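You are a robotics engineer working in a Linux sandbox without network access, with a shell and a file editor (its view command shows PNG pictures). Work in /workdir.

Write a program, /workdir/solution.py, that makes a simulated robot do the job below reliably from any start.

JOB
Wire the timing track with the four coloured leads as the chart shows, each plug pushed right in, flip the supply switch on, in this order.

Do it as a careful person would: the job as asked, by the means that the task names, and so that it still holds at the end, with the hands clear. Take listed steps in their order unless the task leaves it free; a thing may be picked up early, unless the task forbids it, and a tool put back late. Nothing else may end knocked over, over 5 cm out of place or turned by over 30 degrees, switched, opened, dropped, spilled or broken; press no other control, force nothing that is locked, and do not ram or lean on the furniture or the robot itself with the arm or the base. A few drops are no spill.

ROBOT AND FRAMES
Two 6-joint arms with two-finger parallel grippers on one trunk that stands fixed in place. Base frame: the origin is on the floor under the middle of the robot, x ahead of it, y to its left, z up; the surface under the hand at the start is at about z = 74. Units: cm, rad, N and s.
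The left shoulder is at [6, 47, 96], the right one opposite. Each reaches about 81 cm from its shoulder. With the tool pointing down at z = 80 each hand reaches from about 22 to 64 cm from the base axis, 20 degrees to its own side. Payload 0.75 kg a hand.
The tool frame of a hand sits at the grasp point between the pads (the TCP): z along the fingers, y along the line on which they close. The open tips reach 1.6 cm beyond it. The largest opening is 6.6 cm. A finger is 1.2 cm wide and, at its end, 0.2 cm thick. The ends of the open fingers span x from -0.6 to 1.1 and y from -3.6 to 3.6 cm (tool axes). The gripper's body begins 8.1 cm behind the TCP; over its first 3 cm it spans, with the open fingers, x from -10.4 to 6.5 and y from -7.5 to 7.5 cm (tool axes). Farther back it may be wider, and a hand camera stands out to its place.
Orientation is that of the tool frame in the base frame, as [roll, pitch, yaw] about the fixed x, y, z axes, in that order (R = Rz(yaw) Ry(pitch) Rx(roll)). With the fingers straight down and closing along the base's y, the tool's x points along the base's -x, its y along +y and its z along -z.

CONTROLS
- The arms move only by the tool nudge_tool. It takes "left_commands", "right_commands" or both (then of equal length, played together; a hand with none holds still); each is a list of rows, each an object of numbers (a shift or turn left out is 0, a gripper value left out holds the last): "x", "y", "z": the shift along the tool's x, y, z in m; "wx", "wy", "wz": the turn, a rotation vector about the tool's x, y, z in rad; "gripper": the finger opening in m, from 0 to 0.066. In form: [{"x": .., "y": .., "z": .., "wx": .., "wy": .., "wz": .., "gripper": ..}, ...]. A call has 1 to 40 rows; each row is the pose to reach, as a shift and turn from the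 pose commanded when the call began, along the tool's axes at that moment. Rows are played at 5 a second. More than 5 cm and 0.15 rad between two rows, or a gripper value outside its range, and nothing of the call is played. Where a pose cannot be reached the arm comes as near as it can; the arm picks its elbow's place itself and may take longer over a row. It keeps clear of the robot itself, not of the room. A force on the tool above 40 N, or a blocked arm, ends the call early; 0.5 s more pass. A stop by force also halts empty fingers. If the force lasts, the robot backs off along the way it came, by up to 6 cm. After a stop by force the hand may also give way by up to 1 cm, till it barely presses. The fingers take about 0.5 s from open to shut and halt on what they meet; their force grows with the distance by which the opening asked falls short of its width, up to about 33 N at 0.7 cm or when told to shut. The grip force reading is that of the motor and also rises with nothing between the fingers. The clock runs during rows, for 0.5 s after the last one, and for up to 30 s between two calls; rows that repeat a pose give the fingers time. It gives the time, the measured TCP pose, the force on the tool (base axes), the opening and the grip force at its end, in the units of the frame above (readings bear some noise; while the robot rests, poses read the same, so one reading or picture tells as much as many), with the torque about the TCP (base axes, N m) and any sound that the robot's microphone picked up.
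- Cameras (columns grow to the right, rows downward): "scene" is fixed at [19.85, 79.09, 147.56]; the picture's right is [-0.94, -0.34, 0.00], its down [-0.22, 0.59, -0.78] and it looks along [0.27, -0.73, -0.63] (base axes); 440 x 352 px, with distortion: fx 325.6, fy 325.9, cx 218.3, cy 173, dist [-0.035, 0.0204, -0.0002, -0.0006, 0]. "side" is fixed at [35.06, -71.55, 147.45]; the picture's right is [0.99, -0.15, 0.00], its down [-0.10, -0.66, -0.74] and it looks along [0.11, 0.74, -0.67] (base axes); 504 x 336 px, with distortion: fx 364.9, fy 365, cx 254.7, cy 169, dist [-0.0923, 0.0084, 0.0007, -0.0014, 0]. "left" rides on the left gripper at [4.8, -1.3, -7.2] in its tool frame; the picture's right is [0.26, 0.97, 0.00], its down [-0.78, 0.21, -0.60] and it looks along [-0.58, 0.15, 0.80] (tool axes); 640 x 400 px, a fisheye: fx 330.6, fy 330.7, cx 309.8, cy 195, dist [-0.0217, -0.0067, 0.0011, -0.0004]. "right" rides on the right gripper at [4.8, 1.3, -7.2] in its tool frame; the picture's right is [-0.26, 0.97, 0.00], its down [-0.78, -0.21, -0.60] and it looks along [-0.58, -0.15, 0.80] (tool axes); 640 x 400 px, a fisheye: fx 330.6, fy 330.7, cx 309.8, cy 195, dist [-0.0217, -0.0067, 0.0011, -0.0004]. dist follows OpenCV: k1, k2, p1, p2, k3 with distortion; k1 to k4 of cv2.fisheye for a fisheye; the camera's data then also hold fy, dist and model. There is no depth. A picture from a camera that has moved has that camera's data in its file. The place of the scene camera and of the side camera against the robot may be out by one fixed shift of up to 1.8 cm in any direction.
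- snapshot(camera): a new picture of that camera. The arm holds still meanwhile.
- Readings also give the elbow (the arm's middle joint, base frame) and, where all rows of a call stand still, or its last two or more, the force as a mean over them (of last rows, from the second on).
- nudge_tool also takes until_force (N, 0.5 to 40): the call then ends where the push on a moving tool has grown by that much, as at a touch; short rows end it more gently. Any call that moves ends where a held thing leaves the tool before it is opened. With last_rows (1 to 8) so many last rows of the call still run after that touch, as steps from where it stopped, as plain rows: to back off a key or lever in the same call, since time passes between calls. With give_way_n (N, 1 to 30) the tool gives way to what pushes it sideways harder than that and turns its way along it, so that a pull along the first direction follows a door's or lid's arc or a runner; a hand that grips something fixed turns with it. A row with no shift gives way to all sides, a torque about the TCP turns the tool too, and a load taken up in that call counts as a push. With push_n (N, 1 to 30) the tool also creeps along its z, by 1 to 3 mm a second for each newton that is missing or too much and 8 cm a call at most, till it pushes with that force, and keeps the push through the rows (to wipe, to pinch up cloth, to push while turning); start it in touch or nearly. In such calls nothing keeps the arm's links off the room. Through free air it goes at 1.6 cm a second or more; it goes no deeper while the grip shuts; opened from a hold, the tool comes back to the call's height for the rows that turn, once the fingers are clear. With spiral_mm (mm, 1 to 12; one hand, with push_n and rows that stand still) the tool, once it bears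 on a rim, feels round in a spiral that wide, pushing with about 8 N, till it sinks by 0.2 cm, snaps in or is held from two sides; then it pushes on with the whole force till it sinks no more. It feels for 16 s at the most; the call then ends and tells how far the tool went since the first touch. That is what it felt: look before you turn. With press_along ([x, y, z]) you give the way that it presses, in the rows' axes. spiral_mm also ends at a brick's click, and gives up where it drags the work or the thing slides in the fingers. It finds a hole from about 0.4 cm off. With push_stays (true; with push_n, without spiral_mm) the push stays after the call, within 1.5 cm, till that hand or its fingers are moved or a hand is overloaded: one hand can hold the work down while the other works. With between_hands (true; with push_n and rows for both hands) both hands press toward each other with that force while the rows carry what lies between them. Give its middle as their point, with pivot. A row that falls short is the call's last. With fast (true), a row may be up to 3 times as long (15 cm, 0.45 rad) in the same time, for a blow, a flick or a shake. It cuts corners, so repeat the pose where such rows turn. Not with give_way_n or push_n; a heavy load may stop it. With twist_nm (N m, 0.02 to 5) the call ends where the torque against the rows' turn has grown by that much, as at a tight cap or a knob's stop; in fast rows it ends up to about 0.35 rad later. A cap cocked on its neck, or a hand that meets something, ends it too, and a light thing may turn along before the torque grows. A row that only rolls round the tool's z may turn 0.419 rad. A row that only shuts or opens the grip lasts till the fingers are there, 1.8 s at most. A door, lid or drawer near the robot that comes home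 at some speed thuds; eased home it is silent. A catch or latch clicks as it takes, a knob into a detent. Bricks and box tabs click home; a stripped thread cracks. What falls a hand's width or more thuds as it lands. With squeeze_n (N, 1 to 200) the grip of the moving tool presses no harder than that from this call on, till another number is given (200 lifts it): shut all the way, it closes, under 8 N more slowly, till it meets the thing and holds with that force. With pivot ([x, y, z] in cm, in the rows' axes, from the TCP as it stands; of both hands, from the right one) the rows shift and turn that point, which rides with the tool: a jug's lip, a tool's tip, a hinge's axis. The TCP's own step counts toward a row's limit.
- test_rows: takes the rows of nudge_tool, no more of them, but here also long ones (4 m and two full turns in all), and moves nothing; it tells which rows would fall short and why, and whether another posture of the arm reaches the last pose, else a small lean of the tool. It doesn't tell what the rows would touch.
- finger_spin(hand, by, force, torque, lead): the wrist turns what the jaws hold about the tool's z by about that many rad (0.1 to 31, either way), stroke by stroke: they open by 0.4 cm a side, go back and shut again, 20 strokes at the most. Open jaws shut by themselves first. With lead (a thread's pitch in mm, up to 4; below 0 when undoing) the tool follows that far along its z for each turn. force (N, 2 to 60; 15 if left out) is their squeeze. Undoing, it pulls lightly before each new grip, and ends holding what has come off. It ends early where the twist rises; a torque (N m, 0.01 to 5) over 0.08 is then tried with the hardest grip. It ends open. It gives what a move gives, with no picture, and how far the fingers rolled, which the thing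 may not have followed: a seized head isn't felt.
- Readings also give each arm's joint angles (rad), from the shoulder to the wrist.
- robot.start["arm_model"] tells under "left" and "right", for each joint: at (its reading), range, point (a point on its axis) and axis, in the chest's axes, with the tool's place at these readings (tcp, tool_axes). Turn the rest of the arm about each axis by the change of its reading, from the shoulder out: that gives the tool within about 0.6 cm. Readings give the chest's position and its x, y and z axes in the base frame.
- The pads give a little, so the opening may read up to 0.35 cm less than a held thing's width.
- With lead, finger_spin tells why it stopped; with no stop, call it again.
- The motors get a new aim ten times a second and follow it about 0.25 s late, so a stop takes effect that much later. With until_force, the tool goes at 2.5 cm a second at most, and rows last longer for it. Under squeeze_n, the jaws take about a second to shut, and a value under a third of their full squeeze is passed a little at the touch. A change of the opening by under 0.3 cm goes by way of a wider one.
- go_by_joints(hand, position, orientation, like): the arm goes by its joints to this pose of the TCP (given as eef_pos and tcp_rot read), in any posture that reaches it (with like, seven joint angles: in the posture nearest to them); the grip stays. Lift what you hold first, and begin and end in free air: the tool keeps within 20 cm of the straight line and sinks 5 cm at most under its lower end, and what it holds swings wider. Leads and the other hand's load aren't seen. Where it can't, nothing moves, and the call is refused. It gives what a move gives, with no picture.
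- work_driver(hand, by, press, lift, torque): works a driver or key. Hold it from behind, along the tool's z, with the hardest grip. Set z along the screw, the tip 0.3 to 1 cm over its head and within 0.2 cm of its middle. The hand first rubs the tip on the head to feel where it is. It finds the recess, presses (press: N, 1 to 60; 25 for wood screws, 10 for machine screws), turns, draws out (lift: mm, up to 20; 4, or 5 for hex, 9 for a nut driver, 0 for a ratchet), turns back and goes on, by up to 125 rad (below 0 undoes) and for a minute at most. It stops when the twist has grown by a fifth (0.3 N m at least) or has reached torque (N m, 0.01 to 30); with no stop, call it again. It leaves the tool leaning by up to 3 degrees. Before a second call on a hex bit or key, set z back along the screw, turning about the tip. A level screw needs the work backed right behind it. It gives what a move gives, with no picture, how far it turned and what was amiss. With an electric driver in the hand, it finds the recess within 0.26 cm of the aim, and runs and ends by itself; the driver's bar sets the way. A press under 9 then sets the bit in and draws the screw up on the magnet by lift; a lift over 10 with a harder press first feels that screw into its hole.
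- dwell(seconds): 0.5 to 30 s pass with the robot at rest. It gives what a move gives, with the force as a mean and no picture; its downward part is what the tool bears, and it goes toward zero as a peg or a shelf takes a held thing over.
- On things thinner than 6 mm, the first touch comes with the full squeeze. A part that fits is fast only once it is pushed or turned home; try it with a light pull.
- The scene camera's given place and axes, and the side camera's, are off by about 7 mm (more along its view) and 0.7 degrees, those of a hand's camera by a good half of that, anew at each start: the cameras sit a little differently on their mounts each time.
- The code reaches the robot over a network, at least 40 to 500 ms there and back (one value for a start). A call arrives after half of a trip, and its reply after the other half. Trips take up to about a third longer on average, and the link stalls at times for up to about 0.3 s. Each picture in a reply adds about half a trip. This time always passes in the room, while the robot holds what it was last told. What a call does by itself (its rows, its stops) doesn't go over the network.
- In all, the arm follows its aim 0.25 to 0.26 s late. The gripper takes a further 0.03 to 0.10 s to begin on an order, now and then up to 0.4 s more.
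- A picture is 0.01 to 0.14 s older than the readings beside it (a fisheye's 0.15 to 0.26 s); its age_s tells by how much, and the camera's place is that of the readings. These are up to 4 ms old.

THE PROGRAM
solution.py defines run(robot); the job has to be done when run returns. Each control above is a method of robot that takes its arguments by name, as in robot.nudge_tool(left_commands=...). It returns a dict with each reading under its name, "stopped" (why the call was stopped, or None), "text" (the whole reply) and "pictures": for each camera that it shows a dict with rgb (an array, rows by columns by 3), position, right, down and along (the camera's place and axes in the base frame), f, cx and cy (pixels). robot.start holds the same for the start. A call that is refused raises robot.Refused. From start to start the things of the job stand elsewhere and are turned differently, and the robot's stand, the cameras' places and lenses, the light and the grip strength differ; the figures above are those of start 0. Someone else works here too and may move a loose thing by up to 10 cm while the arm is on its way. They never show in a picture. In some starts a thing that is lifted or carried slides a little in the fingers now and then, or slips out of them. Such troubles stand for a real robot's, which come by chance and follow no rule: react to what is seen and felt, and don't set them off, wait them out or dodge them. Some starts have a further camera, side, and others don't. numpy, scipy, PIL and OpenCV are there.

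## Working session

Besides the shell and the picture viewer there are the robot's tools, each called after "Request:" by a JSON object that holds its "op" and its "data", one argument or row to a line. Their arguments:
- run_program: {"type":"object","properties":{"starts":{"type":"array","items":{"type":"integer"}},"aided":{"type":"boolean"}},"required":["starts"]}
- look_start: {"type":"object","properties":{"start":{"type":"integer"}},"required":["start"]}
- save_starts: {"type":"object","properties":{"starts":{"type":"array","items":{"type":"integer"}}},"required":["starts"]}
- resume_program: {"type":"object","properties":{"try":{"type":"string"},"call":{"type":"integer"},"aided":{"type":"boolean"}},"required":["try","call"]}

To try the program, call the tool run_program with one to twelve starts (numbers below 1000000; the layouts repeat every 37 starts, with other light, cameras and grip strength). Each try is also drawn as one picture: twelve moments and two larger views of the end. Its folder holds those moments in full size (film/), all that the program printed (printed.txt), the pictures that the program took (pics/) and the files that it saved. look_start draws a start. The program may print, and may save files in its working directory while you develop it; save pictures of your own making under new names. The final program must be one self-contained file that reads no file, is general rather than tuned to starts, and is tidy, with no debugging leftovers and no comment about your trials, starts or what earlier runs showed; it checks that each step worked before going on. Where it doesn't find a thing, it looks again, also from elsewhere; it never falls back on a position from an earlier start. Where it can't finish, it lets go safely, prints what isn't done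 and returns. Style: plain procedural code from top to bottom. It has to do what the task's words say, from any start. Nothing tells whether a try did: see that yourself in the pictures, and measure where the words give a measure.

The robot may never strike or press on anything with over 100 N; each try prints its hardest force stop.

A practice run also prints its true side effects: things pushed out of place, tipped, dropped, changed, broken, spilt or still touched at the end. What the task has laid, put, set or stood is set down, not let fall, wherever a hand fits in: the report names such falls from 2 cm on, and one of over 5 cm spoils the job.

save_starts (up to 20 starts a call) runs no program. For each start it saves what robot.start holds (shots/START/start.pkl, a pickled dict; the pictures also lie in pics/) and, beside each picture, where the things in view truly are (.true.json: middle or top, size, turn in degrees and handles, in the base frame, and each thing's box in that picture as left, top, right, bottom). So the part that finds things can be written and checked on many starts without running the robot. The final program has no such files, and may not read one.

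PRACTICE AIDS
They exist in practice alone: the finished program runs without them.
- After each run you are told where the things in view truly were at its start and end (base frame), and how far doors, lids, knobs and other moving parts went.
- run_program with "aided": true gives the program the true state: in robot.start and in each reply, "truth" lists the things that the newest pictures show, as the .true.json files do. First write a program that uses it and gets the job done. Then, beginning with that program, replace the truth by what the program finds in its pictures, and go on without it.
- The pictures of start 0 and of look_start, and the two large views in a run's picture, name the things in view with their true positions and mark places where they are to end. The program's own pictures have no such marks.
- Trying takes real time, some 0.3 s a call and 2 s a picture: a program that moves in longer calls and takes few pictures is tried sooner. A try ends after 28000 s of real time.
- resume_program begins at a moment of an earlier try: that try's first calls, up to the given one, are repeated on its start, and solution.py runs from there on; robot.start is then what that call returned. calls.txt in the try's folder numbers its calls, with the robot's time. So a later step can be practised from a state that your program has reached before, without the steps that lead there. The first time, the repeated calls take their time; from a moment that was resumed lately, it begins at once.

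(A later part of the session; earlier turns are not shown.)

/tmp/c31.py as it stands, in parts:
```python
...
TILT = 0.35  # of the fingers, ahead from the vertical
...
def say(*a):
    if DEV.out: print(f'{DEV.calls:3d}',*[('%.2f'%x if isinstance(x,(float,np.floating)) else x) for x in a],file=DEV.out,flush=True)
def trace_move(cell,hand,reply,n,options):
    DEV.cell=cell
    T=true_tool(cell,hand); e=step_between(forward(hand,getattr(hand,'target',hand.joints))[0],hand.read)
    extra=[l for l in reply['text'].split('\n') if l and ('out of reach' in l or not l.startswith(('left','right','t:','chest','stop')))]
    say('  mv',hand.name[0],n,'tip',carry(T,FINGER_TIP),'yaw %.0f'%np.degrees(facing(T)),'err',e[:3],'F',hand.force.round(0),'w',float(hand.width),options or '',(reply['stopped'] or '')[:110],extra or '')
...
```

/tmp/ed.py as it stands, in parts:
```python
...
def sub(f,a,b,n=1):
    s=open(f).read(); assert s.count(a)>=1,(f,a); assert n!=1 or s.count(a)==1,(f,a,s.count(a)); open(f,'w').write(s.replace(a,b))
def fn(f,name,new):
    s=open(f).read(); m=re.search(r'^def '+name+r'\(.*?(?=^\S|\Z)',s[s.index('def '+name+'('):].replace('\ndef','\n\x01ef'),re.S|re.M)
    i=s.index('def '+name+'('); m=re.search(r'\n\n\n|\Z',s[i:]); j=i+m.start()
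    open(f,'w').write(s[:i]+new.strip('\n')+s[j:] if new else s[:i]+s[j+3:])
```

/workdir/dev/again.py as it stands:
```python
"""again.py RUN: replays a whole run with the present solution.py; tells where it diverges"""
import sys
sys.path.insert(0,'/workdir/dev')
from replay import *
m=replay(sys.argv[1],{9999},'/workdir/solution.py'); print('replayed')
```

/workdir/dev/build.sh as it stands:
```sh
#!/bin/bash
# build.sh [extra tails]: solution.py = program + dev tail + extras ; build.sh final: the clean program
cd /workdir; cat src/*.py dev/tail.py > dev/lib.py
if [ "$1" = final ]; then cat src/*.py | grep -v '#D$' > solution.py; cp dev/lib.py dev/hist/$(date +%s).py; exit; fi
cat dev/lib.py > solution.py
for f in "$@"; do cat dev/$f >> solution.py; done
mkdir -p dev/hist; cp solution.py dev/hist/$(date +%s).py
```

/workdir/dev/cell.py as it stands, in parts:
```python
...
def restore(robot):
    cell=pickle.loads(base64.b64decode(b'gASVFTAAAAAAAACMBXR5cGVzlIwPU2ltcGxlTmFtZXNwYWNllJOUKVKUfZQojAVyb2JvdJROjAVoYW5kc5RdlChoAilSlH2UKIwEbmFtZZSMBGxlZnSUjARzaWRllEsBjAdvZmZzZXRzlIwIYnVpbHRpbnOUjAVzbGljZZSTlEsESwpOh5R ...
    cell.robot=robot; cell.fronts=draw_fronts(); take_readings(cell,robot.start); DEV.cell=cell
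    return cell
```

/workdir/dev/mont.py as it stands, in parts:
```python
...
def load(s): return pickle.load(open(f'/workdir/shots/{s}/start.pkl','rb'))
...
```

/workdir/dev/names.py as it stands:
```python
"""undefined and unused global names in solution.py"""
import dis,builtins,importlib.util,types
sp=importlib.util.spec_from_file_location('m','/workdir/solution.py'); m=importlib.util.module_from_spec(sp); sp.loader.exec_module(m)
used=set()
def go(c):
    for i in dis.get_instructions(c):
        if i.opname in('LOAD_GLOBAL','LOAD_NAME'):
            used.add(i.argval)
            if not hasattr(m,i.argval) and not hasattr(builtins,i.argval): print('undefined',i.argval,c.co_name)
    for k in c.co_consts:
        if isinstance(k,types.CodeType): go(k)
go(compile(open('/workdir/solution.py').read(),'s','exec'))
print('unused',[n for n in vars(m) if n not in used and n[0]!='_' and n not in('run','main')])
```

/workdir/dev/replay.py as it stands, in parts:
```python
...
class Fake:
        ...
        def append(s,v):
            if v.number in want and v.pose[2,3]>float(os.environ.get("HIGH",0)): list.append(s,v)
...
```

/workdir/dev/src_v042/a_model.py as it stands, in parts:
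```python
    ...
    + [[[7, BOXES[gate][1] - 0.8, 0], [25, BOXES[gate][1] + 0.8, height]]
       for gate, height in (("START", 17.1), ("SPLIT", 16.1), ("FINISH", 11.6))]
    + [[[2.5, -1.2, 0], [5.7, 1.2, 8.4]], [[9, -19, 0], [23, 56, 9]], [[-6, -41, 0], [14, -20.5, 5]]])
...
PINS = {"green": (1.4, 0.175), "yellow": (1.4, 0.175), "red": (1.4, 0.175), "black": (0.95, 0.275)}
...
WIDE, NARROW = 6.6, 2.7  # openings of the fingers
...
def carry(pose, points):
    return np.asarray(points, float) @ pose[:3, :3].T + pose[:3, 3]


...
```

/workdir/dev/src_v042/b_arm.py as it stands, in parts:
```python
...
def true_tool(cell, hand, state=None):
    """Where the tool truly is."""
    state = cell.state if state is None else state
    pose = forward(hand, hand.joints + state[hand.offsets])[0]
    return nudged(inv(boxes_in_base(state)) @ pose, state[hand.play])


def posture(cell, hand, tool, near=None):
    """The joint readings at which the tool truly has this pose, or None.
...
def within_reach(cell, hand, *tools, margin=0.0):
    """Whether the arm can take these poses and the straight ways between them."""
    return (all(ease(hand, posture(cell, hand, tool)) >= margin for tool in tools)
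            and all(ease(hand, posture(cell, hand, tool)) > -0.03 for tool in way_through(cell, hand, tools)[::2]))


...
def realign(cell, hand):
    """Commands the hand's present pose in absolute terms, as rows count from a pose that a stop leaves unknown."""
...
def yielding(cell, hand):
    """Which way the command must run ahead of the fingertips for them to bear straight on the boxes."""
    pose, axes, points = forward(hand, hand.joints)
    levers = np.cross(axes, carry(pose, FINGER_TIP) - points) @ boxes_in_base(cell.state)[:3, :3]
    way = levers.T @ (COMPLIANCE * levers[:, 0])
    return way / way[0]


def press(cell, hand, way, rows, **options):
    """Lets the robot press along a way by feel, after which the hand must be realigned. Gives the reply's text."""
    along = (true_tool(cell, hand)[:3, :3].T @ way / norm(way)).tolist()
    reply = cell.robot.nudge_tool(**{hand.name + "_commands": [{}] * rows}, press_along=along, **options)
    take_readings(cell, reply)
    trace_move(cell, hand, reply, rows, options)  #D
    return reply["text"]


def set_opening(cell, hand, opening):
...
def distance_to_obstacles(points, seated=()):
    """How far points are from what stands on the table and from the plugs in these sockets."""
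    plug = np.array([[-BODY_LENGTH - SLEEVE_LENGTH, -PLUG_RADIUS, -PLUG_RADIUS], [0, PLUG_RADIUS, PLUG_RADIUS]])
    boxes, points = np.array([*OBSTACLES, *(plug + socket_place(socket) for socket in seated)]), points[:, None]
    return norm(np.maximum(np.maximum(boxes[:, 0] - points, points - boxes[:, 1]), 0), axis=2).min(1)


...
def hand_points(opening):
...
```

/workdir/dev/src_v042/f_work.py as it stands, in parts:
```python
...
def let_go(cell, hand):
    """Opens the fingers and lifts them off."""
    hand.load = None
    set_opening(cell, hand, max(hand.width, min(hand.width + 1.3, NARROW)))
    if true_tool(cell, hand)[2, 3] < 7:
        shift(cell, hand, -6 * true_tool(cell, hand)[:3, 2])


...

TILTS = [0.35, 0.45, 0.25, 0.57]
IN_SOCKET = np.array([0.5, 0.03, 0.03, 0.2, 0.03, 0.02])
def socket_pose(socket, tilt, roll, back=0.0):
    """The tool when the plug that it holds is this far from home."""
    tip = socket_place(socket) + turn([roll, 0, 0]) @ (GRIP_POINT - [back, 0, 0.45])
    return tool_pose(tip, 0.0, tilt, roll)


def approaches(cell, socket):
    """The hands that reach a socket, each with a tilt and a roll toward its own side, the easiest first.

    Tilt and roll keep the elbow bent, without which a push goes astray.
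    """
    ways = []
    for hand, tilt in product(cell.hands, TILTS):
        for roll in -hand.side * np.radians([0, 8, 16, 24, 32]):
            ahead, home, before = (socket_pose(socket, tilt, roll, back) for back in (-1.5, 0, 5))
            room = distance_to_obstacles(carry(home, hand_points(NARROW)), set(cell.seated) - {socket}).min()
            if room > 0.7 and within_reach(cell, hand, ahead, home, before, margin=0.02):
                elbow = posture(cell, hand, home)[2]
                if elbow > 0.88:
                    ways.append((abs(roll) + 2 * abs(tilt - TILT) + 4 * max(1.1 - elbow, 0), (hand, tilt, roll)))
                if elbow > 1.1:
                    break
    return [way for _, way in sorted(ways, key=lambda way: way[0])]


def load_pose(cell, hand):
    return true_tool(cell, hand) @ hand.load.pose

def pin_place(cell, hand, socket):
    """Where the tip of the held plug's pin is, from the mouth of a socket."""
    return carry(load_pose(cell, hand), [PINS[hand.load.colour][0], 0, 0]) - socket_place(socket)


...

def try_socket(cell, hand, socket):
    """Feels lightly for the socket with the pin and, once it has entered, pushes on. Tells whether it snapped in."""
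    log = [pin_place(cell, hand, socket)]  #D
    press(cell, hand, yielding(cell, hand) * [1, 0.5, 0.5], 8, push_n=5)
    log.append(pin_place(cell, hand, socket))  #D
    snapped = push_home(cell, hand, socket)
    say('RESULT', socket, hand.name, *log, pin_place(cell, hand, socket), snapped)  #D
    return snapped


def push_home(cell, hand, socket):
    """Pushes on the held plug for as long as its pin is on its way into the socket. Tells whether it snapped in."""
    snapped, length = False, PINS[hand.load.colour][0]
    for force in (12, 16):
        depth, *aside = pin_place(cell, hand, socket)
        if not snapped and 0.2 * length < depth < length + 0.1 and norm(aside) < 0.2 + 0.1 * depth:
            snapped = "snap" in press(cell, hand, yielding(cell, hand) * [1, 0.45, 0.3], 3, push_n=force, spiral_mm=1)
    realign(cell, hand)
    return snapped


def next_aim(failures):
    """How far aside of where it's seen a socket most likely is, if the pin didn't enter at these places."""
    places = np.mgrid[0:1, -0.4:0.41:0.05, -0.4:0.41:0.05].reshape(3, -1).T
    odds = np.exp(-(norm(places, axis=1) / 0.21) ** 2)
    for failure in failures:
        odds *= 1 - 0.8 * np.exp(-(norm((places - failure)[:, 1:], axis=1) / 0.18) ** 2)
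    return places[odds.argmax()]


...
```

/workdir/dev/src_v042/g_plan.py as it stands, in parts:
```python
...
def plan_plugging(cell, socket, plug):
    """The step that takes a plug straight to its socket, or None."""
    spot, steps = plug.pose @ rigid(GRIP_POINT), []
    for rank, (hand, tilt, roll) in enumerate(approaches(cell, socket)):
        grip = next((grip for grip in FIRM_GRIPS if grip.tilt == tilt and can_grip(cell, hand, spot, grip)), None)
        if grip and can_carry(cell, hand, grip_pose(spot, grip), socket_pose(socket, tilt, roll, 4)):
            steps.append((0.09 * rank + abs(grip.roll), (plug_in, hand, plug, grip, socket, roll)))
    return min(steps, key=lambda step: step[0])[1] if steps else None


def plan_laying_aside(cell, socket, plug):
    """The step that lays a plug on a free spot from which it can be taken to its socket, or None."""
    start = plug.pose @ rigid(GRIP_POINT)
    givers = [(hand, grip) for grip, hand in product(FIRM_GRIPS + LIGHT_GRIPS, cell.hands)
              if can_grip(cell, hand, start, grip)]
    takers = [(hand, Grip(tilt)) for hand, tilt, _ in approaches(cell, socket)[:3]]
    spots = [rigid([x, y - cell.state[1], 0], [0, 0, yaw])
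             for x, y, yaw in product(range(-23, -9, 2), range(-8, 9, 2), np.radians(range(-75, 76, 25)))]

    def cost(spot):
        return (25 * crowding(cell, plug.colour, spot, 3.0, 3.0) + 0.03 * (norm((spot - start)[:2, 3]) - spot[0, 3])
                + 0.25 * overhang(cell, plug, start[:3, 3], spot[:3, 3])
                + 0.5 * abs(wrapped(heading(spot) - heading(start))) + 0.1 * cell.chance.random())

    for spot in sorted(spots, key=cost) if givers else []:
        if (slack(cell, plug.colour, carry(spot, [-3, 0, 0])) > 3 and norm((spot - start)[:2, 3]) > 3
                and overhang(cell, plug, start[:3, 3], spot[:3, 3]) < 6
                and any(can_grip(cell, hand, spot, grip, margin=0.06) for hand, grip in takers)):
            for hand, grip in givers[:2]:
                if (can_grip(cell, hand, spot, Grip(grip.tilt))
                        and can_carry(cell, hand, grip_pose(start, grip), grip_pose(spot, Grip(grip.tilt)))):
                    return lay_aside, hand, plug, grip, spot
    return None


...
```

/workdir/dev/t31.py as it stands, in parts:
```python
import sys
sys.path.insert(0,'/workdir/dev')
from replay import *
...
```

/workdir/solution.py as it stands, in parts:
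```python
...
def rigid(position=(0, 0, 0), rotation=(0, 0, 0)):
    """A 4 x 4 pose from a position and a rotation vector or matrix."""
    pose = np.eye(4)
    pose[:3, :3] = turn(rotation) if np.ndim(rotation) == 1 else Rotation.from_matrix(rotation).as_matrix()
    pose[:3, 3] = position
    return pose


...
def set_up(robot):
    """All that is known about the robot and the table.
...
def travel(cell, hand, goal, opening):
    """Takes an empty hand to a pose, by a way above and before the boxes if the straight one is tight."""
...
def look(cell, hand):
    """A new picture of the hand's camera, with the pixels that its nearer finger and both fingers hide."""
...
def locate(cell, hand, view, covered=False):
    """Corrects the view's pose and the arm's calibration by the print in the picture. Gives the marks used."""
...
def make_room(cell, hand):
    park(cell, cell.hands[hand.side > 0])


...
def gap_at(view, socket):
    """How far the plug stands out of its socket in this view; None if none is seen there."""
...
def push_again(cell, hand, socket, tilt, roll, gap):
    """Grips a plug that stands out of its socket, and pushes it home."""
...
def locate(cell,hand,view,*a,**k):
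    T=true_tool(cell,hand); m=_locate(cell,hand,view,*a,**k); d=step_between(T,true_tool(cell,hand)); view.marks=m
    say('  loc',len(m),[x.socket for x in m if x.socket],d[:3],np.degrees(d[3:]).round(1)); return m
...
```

```bash
cd /workdir/src; python3 - <<'E'
import sys; sys.path.insert(0,'/workdir/dev')
from ed import *
sub('a_model.py','(("START", 17.1), ("SPLIT", 16.1), ("FINISH", 11.6))','(("START", 17.6), ("SPLIT", 16.6), ("FINISH", 11.6))')
fn('f_work.py','approaches','''def approaches(cell, socket):
    """The hands that reach a socket, each with a tilt and a roll toward its own side, the easiest first.

    Tilt and roll keep the elbow bent, without which a push goes astray. The hand needs room to sag as it pushes.
    """
    def room(tool):
        return distance_to_obstacles(carry(tool, hand_points(NARROW)), set(cell.seated) - {socket}).min()

    ways = []
    for hand, tilt in product(cell.hands, TILTS):
        for roll in -hand.side * np.radians([0, 8, 16, 24, 32]):
            ahead, home, before = (socket_pose(socket, tilt, roll, back) for back in (-1.5, 0, 5))
            if room(home) > 0.7 and within_reach(cell, hand, ahead, home, before, margin=0.02):
                elbow, tight = posture(cell, hand, home)[2], room(socket_pose(socket, tilt - 0.1, roll)) < 0.5
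                if elbow > 0.88:
                    cost = abs(roll) + 2 * abs(tilt - TILT) + 4 * max(1.1 - elbow, 0) + 0.5 * tight
                    ways.append((cost, (hand, tilt, roll)))
                if elbow > 1.1:
                    break
    return [way for _, way in sorted(ways, key=lambda way: way[0])]
''')
sub('f_work.py','''    push_home(cell, hand, socket)
    let_go(cell, hand)
''','''    press(cell, hand, yielding(cell, hand) * [1, 0.45, 0.3], 8, push_n=12)
    realign(cell, hand)
    let_go(cell, hand)
''')
fn('f_work.py','try_socket','''def try_socket(cell, hand, socket):
    """Feels lightly for the socket with the pin and, once it has entered, pushes on. Tells whether it snapped in."""
    length = PINS[hand.load.colour][0]
    log = [pin_place(cell, hand, socket)]  #D
    snapped = "snap" in press(cell, hand, [1, 0.5, 0.5], 8, push_n=5)
    log.append(pin_place(cell, hand, socket))  #D
    for force in (12, 16):
        depth, *aside = pin_place(cell, hand, socket)
        if not snapped and 0.2 * length < depth < length + 0.1 and norm(aside) < 0.2 + 0.1 * depth:
            snapped = "snap" in press(cell, hand, [1, 0.45, 0.3], 3, push_n=force, spiral_mm=1)
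    realign(cell, hand)
    say('RESULT', socket, hand.name, *log, pin_place(cell, hand, socket), snapped)  #D
    return snapped
''')
s=open('f_work.py').read(); a=s.index('def push_home'); b=s.index('def next_aim'); open('f_work.py','w').write(s[:a]+s[b:])
sub('f_work.py','press(cell, hand, yielding(cell, hand) * [1, 0.45, 0.3], 8, push_n=12)','press(cell, hand, [1, 0.45, 0.3], 8, push_n=12)')
sub('b_arm.py','''def press(cell, hand, way, rows, **options):
    """Lets the robot press along a way by feel, after which the hand must be realigned. Gives the reply's text."""
''','''def press(cell, hand, shares, rows, **options):
    """Lets the robot press toward the boxes by feel, making up for these shares of the arm's yielding.

    The hand must be realigned afterwards. Gives what was heard.
    """
    way = yielding(cell, hand) * shares
''')
sub('b_arm.py','''    trace_move(cell, hand, reply, rows, options)  #D
    return reply["text"]
''','''    trace_move(cell, hand, reply, rows, options)  #D
    say('PRESS', options['push_n'], 'tilt', np.arcsin(true_tool(cell, hand)[0, 2]), 'room', distance_to_obstacles(carry(true_tool(cell, hand), hand_points(1.1))).min(), reply[hand.name + '_wrist_torque'], reply.get(hand.name + '_mean force'))  #D
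    return str(reply.get("heard"))
''')
E
cd ..; python3 - <<'E'
import pickle
L=pickle.load(open('/workdir/runs/042_start310/log.pkl','rb'))
for i,l in enumerate(L):
    r=l[2]
    if isinstance(r,dict) and ('snap' in r.get('text','').replace('snapshot','') or r.get('heard')): print(i,repr(r.get('heard')),[x[:100] for x in r['text'].split('\n') if 'snap' in x])
E
```

```text
51 'snap' ['heard: snap']
84 'snap' ['heard: snap']
142 'snap' ['heard: snap']
198 'snap' ['heard: snap']
234 'snap' ['heard: snap']
269 'snap' ['heard: snap']
304 'snap' ['heard: snap']
362 'snap' ['heard: snap']
390 'click' []
```

```bash
cd /workdir/dev; cat > x9.py <<'E'
def main(robot):
    cell=restore(robot)
    for socket in ['DC OUT','FINISH','DC IN','3','2','1','SPLIT','START']:
        hand,tilt,roll=approaches(cell,socket)[0]; make_room(cell,hand); say('X',socket,hand.name,tilt,roll)
        def see():
            travel(cell, hand, socket_pose(socket, tilt, roll, 1.0) @ rigid([0, 0, -6]), 4.0); view=look(cell,hand); locate(cell,hand,view); return gap_at(view,socket)
        push_again(cell,hand,socket,tilt,roll,see()); see()
E
./build.sh cell.py x9.py; python3 -c "import ast;ast.parse(open('../solution.py').read())"; cd ..; python3 dev/names.py
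```

```text
unused []
```

Request:
{"op": "resume_program", "data": {
  "try": "040_start325",
  "call": 492
}}

```text
start 325: the program ran to its end; ended at 956 s after 81 calls; force stops 0; side effects: none; picture: runs/043_start325/film.png
truly, at the start (base frame, cm): yellow lead middle [21.2, 7.4, 74.2]; yellow plug middle [20.6, 32.6, 74.6], turned 1.0 degrees; yellow plug middle [21.9, -17.8, 74.6], turned 2.0 degrees; black lead middle [40.3, -4.1, 74.2]; black plug middle [43.9, 20.6, 74.6], turned -7.0 degrees; black plug middle [37.6, -29.0, 74.6], turned -8.0 degrees; red lead middle [45.3, 8.0, 74.2]; red plug middle [43.3, 33.2, 74.6], turned 4.0 degrees; red plug middle [47.0, -17.2, 74.6], turned 4.0 degrees; green lead middle [40.8, -0.5, 74.3]; green plug middle [38.2, 24.2, 74.6], turned 2.0 degrees; green plug middle [43.2, -25.3, 74.6], turned -2.0 degrees; supply switch middle [54.1, -13.0, 81.5], turned to -12.0 degrees (shut -12.0, open 12.0)
truly, at the end (base frame, cm): yellow lead middle [37.1, 17.8, 76.0]; yellow plug middle [50.2, 26.5, 78.0], turned -90.0 degrees; yellow plug middle [48.7, 5.6, 78.0], turned -90.0 degrees; black lead middle [37.2, -2.8, 75.6]; black plug middle [48.5, 0.8, 78.0], turned -88.0 degrees; black plug middle [48.5, -13.0, 78.0], turned 90.0 degrees; red lead middle [41.0, -9.4, 76.3]; red plug middle [48.7, 10.4, 78.0], turned 90.0 degrees; red plug middle [50.3, -27.5, 78.0], turned 90.0 degrees; green lead middle [37.6, 26.0, 76.2]; green plug middle [50.2, 38.0, 78.0], turned -92.0 degrees; green plug middle [48.7, 15.2, 78.0], turned -89.0 degrees; supply switch middle [54.1, -13.0, 81.5], turned to -12.0 degrees (shut -12.0, open 12.0); playmat middle [53.5, -43.3, 76.0], its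 own corners [[46.8, -34.4, 74.5], [45.2, -51.7, 74.5], [57.9, -49.3, 74.5], [58.9, -34.4, 74.5]], 27% lying open; mat tray middle [53.5, -43.5, 75.7], turned -90.0 degrees
truly, parts that move: supply switch turns from -12 (shut) to 12 (open) degrees: -12 at the start, -12 to -12 on the way, -12 at the end
```

```bash
cd /workdir; dev/build.sh; dev/tr 043_start325 0 99 ' X |PRESS|gap|push_n' | sed 's/{.*//' | cut -c1-100
```

```text
 0 X DC OUT right 0.35 0.00
 2 gap DC OUT 0.17 0.94 0.98
 5 mv r 8 tip [-1.88 0.01 3.66] yaw 1 err [0.25 -0.04 0.05] F [-26. -16. 7.] w 1.11 
 5 PRESS 12 tilt 0.32 room 1.27 [0.12, -0.16, -0.12] [-17.83, -12.28, 4.04]
 10 gap DC OUT -0.03 1.00 0.98
 10 X FINISH right 0.35 0.00
 12 gap FINISH 0.05 1.00 1.00
 15 mv r 8 tip [-0.21 -14.46 3.59] yaw 0 err [0.15 -0.04 -0.02] F [-26. -9. 8.] w 1.08 
 15 PRESS 12 tilt 0.32 room 1.11 [0.11, -0.19, -0.11] [-20.53, -7.09, 5.41]
 20 gap FINISH -0.04 1.00 1.00
 21 X DC IN left 0.35 -0.28
 23 gap DC IN -0.17 0.86 0.97
 26 mv l 8 tip [-1.77 13.56 3.26] yaw 4 err [0.14 -0.02 -0.17] F [-26. 23. 8.] w 1.11 
 26 PRESS 12 tilt 0.31 room 1.08 [-0.09, -0.14, 0.2] [-19.07, 17.38, 4.87]
 31 gap DC IN -0.04 0.88 0.96
 31 X 3 left 0.35 -0.00
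 33 gap 3 -0.03 1.00 1.00
 36 mv l 8 tip [-1.79 18.52 3.53] yaw -1 err [0.15 0.04 0.01] F [-26. 21. 8.] w 1.11 
 36 PRESS 12 tilt 0.32 room 1.12 [0.0, -0.24, 0.23] [-20.17, 18.02, 4.7]
 41 gap 3 -0.04 1.00 1.00
 41 X 2 left 0.35 -0.00
 43 gap 2 -0.03 1.00 0.99
 46 mv l 8 tip [-1.82 23.38 3.5] yaw -1 err [0.15 0.05 -0.02] F [-26. 18. 7.] w 1.19 
 46 PRESS 12 tilt 0.32 room 1.15 [-0.09, -0.17, 0.14] [-17.89, 12.93, 3.84]
 51 gap 2 -0.05 1.00 0.99
 51 X 1 left 0.35 -0.00
 53 gap 1 0.03 1.00 0.95
 56 mv l 8 tip [-1.84 28.18 3.6] yaw -1 err [0.19 0.07 0.04] F [-25. 15. 7.] w 1.10 
 56 PRESS 12 tilt 0.32 room 1.20 [-0.05, -0.19, 0.11] [-17.4, 10.71, 4.16]
 61 gap 1 -0.05 0.98 0.95
 61 X SPLIT left 0.35 -0.00
 63 gap SPLIT -0.03 1.00 1.00
 66 mv l 8 tip [-0.3 39.52 3.55] yaw -0 err [0.06 0.23 -0.04] F [-26. 10. 7.] w 1.07 
 66 PRESS 12 tilt 0.32 room 1.19 [-0.06, -0.15, 0.07] [-19.92, 7.92, 5.54]
 71 gap SPLIT -0.06 1.00 1.00
 71 X START left 0.45 -0.28
 73 gap START 0.03 1.00 0.99
 76 mv l 8 tip [-0.06 50.91 3.54] yaw 6 err [0.28 -0.02 -0.06] F [-25. 3. 10.] w 1.16 
 76 PRESS 12 tilt 0.42 room 1.06 [0.17, -0.05, 0.09] [-19.53, 2.21, 7.72]
 81 gap START 0.01 1.00 0.99
```

```bash
cd /workdir/dev; cat > t33.py <<'E'
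import importlib.util,numpy as np,pickle
from types import SimpleNamespace
sp=importlib.util.spec_from_file_location('m','/workdir/solution.py'); m=importlib.util.module_from_spec(sp); sp.loader.exec_module(m)
c=m.set_up(SimpleNamespace(start=pickle.load(open('/workdir/shots/0/start.pkl','rb'))))
for o in ((55,-13),(55,-8),(50,-8),(50,-13),(50,-18),(50,-23),(45,-13),(60,-13)):
    c.state[:3]=*o,74; h=c.hands[0]
    print(o,[[round(float(m.posture(c,h,m.socket_pose('START',t,0,b))[4]),2) for b in (0,5)] for t in (.35,.4,.45)],[(s,[(h.name[0],t,round(float(r),2)) for h,t,r in m.approaches(c,s)[:2]]) for s in ('START','SPLIT','FINISH')])
E
python3 t33.py | tr -d "'"
```

```text
(55, -13) [[0.48, 0.38], [0.41, 0.31], [0.33, 0.24]] [(START, [(l, 0.45, -0.0), (l, 0.35, -0.0)]), (SPLIT, [(l, 0.35, -0.0), (l, 0.45, -0.0)]), (FINISH, [(r, 0.35, 0.0), (r, 0.25, 0.0)])]
(55, -8) [[0.46, 0.35], [0.38, 0.27], [0.29, 0.2]] [(START, [(l, 0.45, -0.0), (l, 0.35, -0.0)]), (SPLIT, [(l, 0.35, -0.0), (l, 0.45, -0.0)]), (FINISH, [(r, 0.35, 0.0), (r, 0.25, 0.0)])]
(50, -8) [[0.35, 0.26], [0.27, 0.18], [0.2, 0.11]] [(START, [(l, 0.45, -0.28), (l, 0.35, -0.0)]), (SPLIT, [(l, 0.35, -0.0), (l, 0.45, -0.0)]), (FINISH, [(r, 0.35, 0.0), (r, 0.25, 0.0)])]
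(50, -13) [[0.38, 0.3], [0.31, 0.23], [0.24, 0.18]] [(START, [(l, 0.45, -0.0), (l, 0.35, -0.0)]), (SPLIT, [(l, 0.35, -0.0), (l, 0.45, -0.0)]), (FINISH, [(r, 0.35, 0.0), (r, 0.25, 0.0)])]
(50, -18) [[0.43, 0.36], [0.37, 0.3], [0.31, 0.26]] [(START, [(l, 0.45, -0.0), (l, 0.57, -0.0)]), (SPLIT, [(l, 0.35, -0.0), (l, 0.45, -0.0)]), (FINISH, [(r, 0.35, 0.0), (r, 0.25, 0.0)])]
(50, -23) [[0.5, 0.43], [0.44, 0.38], [0.39, 0.35]] [(START, [(l, 0.45, -0.0), (l, 0.57, -0.0)]), (SPLIT, [(l, 0.35, -0.0), (l, 0.45, -0.0)]), (FINISH, [(r, 0.35, 0.0), (r, 0.25, 0.0)])]
(45, -13) [[0.3, 0.23], [0.23, 0.18], [0.18, 0.16]] [(START, [(l, 0.35, -0.0), (l, 0.25, -0.42)]), (SPLIT, [(l, 0.35, -0.0), (l, 0.45, -0.0)]), (FINISH, [(r, 0.35, 0.0), (r, 0.25, 0.0)])]
(60, -13) [[0.6, 0.48], [0.52, 0.41], [0.44, 0.33]] [(START, [(l, 0.45, -0.0), (l, 0.57, -0.0)]), (SPLIT, [(l, 0.35, -0.0), (l, 0.45, -0.0)]), (FINISH, [(r, 0.35, 0.0), (r, 0.25, 0.0)])]
```

```bash
cd /workdir/src; python3 - <<'E'
import sys; sys.path.insert(0,'/workdir/dev')
from ed import *
sub('f_work.py','TILTS = [0.35, 0.45, 0.25, 0.57]','TILTS = [0.35, 0.4, 0.47, 0.25, 0.57]')
sub('f_work.py','socket_pose(socket, tilt - 0.1, roll)','socket_pose(socket, tilt - 0.07, roll)')
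sub('f_work.py','[1, 0.45, 0.3], 8, push_n=12)','[1, 0.45, 0.3], 8, push_n=10)')
sub('g_plan.py','0.09 * rank','0.07 * rank')
sub('g_plan.py','approaches(cell, socket)[:3]','approaches(cell, socket)[:4]')
E
cd ..; dev/build.sh; python3 dev/t33.py | tr -d "'" | sed 's/\[\[.*\]\] //' | cut -c1-100; python3 dev/again.py 042_start297 | tail -2; dev/tr 042_start326 238 294 | grep -v -E 'loc|match|sight|load|line|push_n' | cut -c1-110 | head -24
```

```text
(55, -13) [(START, [(l, 0.4, -0.0), (l, 0.47, -0.0)]), (SPLIT, [(l, 0.35, -0.0), (l, 0.4, -0.0)]), (
(55, -8) [(START, [(l, 0.4, -0.0), (l, 0.47, -0.14)]), (SPLIT, [(l, 0.35, -0.0), (l, 0.4, -0.0)]), (
(50, -8) [(START, [(l, 0.4, -0.0), (l, 0.35, -0.0)]), (SPLIT, [(l, 0.35, -0.0), (l, 0.4, -0.0)]), (F
(50, -13) [(START, [(l, 0.4, -0.0), (l, 0.35, -0.0)]), (SPLIT, [(l, 0.35, -0.0), (l, 0.4, -0.0)]), (
(50, -18) [(START, [(l, 0.4, -0.0), (l, 0.47, -0.0)]), (SPLIT, [(l, 0.35, -0.0), (l, 0.4, -0.0)]), (
(50, -23) [(START, [(l, 0.4, -0.0), (l, 0.47, -0.0)]), (SPLIT, [(l, 0.35, -0.0), (l, 0.4, -0.0)]), (
(45, -13) [(START, [(l, 0.4, -0.0), (l, 0.35, -0.0)]), (SPLIT, [(l, 0.35, -0.0), (l, 0.4, -0.0)]), (
(60, -13) [(START, [(l, 0.4, -0.0), (l, 0.47, -0.0)]), (SPLIT, [(l, 0.35, -0.0), (l, 0.4, -0.0)]), (
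diverged at 25
replayed
238 plug yellow [-26.22 -0.98 0.58] ypr [-107. 0.2 6.8] 1.20 crowd 0.00
238 plug green [-13.68 9.22 0.59] ypr [-82.6 0. 2.4] 1.12 crowd 0.14
238 plug black [-15.76 44.47 0.59] ypr [85.4 0.1 -1.3] 1.08 crowd 0.11
238 STEP 1 plug_in left [0.35 0. 0. 2.7 0.] 1 -0.0
239 mv r 7 tip [-14.07 -20.25 28.9] yaw 16 err [-0.08 0.09 0.08] F [4. 3. 2.] w 6.60 
240 mv l 15 tip [-14.27 14.47 6.44] yaw -83 err [0.05 0.32 -0.05] F [-7. 8. 2.] w 2.71 
242 mv l 4 tip [-13.75 10.84 1.91] yaw -82 err [0.04 0.13 -0.1] F [-6. 10. 3.] w 2.71 
244 mv l 5 tip [-13.72 10.82 0.17] yaw -82 err [0.08 0.1 0.23] F [-6. 10. 8.] w 2.70 
245 mv l 2 tip [-13.71 10.81 0.17] yaw -82 err [0.1 0.09 0.48] F [-4. 11. 11.] w 2.73 
246 miss [-0.13 0.09 -0.03]
247 mv l 5 tip [-13.71 10.73 0.17] yaw -82 err [-0.02 -0.07 0.01] F [1. -2. -0.] w 1.09 
248 mv l 19 tip [-5.98 28.37 5.13] yaw -0 err [-0.13 0.09 -0.04] F [-8. 6. 2.] w 1.08 ['heard: pop']
250 mv l 5 tip [-4.45 28.27 3.55] yaw -0 err [-0.01 0.08 -0.06] F [-8. 6. 2.] w 1.08 
252 mv l 6 tip [-3.63 28.18 3.49] yaw -0 err [-0.09 -0. -0.13] F [-8. 7. 2.] w 1.08 
255 mv l 0 tip [-1.8 28.34 3.62] yaw -2 err [1.74 0.12 -0.02] F [-2. 2. -2.] w 1.08 BY JOINTS 
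255 RESULT 1 left [-0.29 -0.02 -0.14] [0.78 0.05 -0.08] [1.54 0.07 -0.11] True
256 mv l 5 tip [-1.71 28.32 3.65] yaw -2 err [0.09 -0.02 0.03] F [1. -1. -1.] w 2.41 
257 mv l 6 tip [-3.67 28.31 9.28] yaw -2 err [-0.05 0.05 -0.06] F [8. -6. -4.] w 2.41 
258 mv l 9 tip [-14.87 47.62 28.81] yaw -14 err [-0.12 0.01 0.02] F [-1. -1. -5.] w 6.61 
259 mv r 7 tip [-3.31 -14.34 9.03] yaw -0 err [0.06 0.15 -0.15] F [-6. -4. 2.] w 3.95 
260 gap FINISH -0.05 0.98 1.00
261 mv r 7 tip [-13.94 -20.18 28.64] yaw 16 err [0.07 0.2 -0.12] F [0. 1. -4.] w 6.58 
262 mv l 7 tip [-3.28 50.94 9.23] yaw -0 err [0.09 -0.06 0.04] F [-0. -0. 4.] w 4.02 
263 gap START 0.03 1.00 0.98
```

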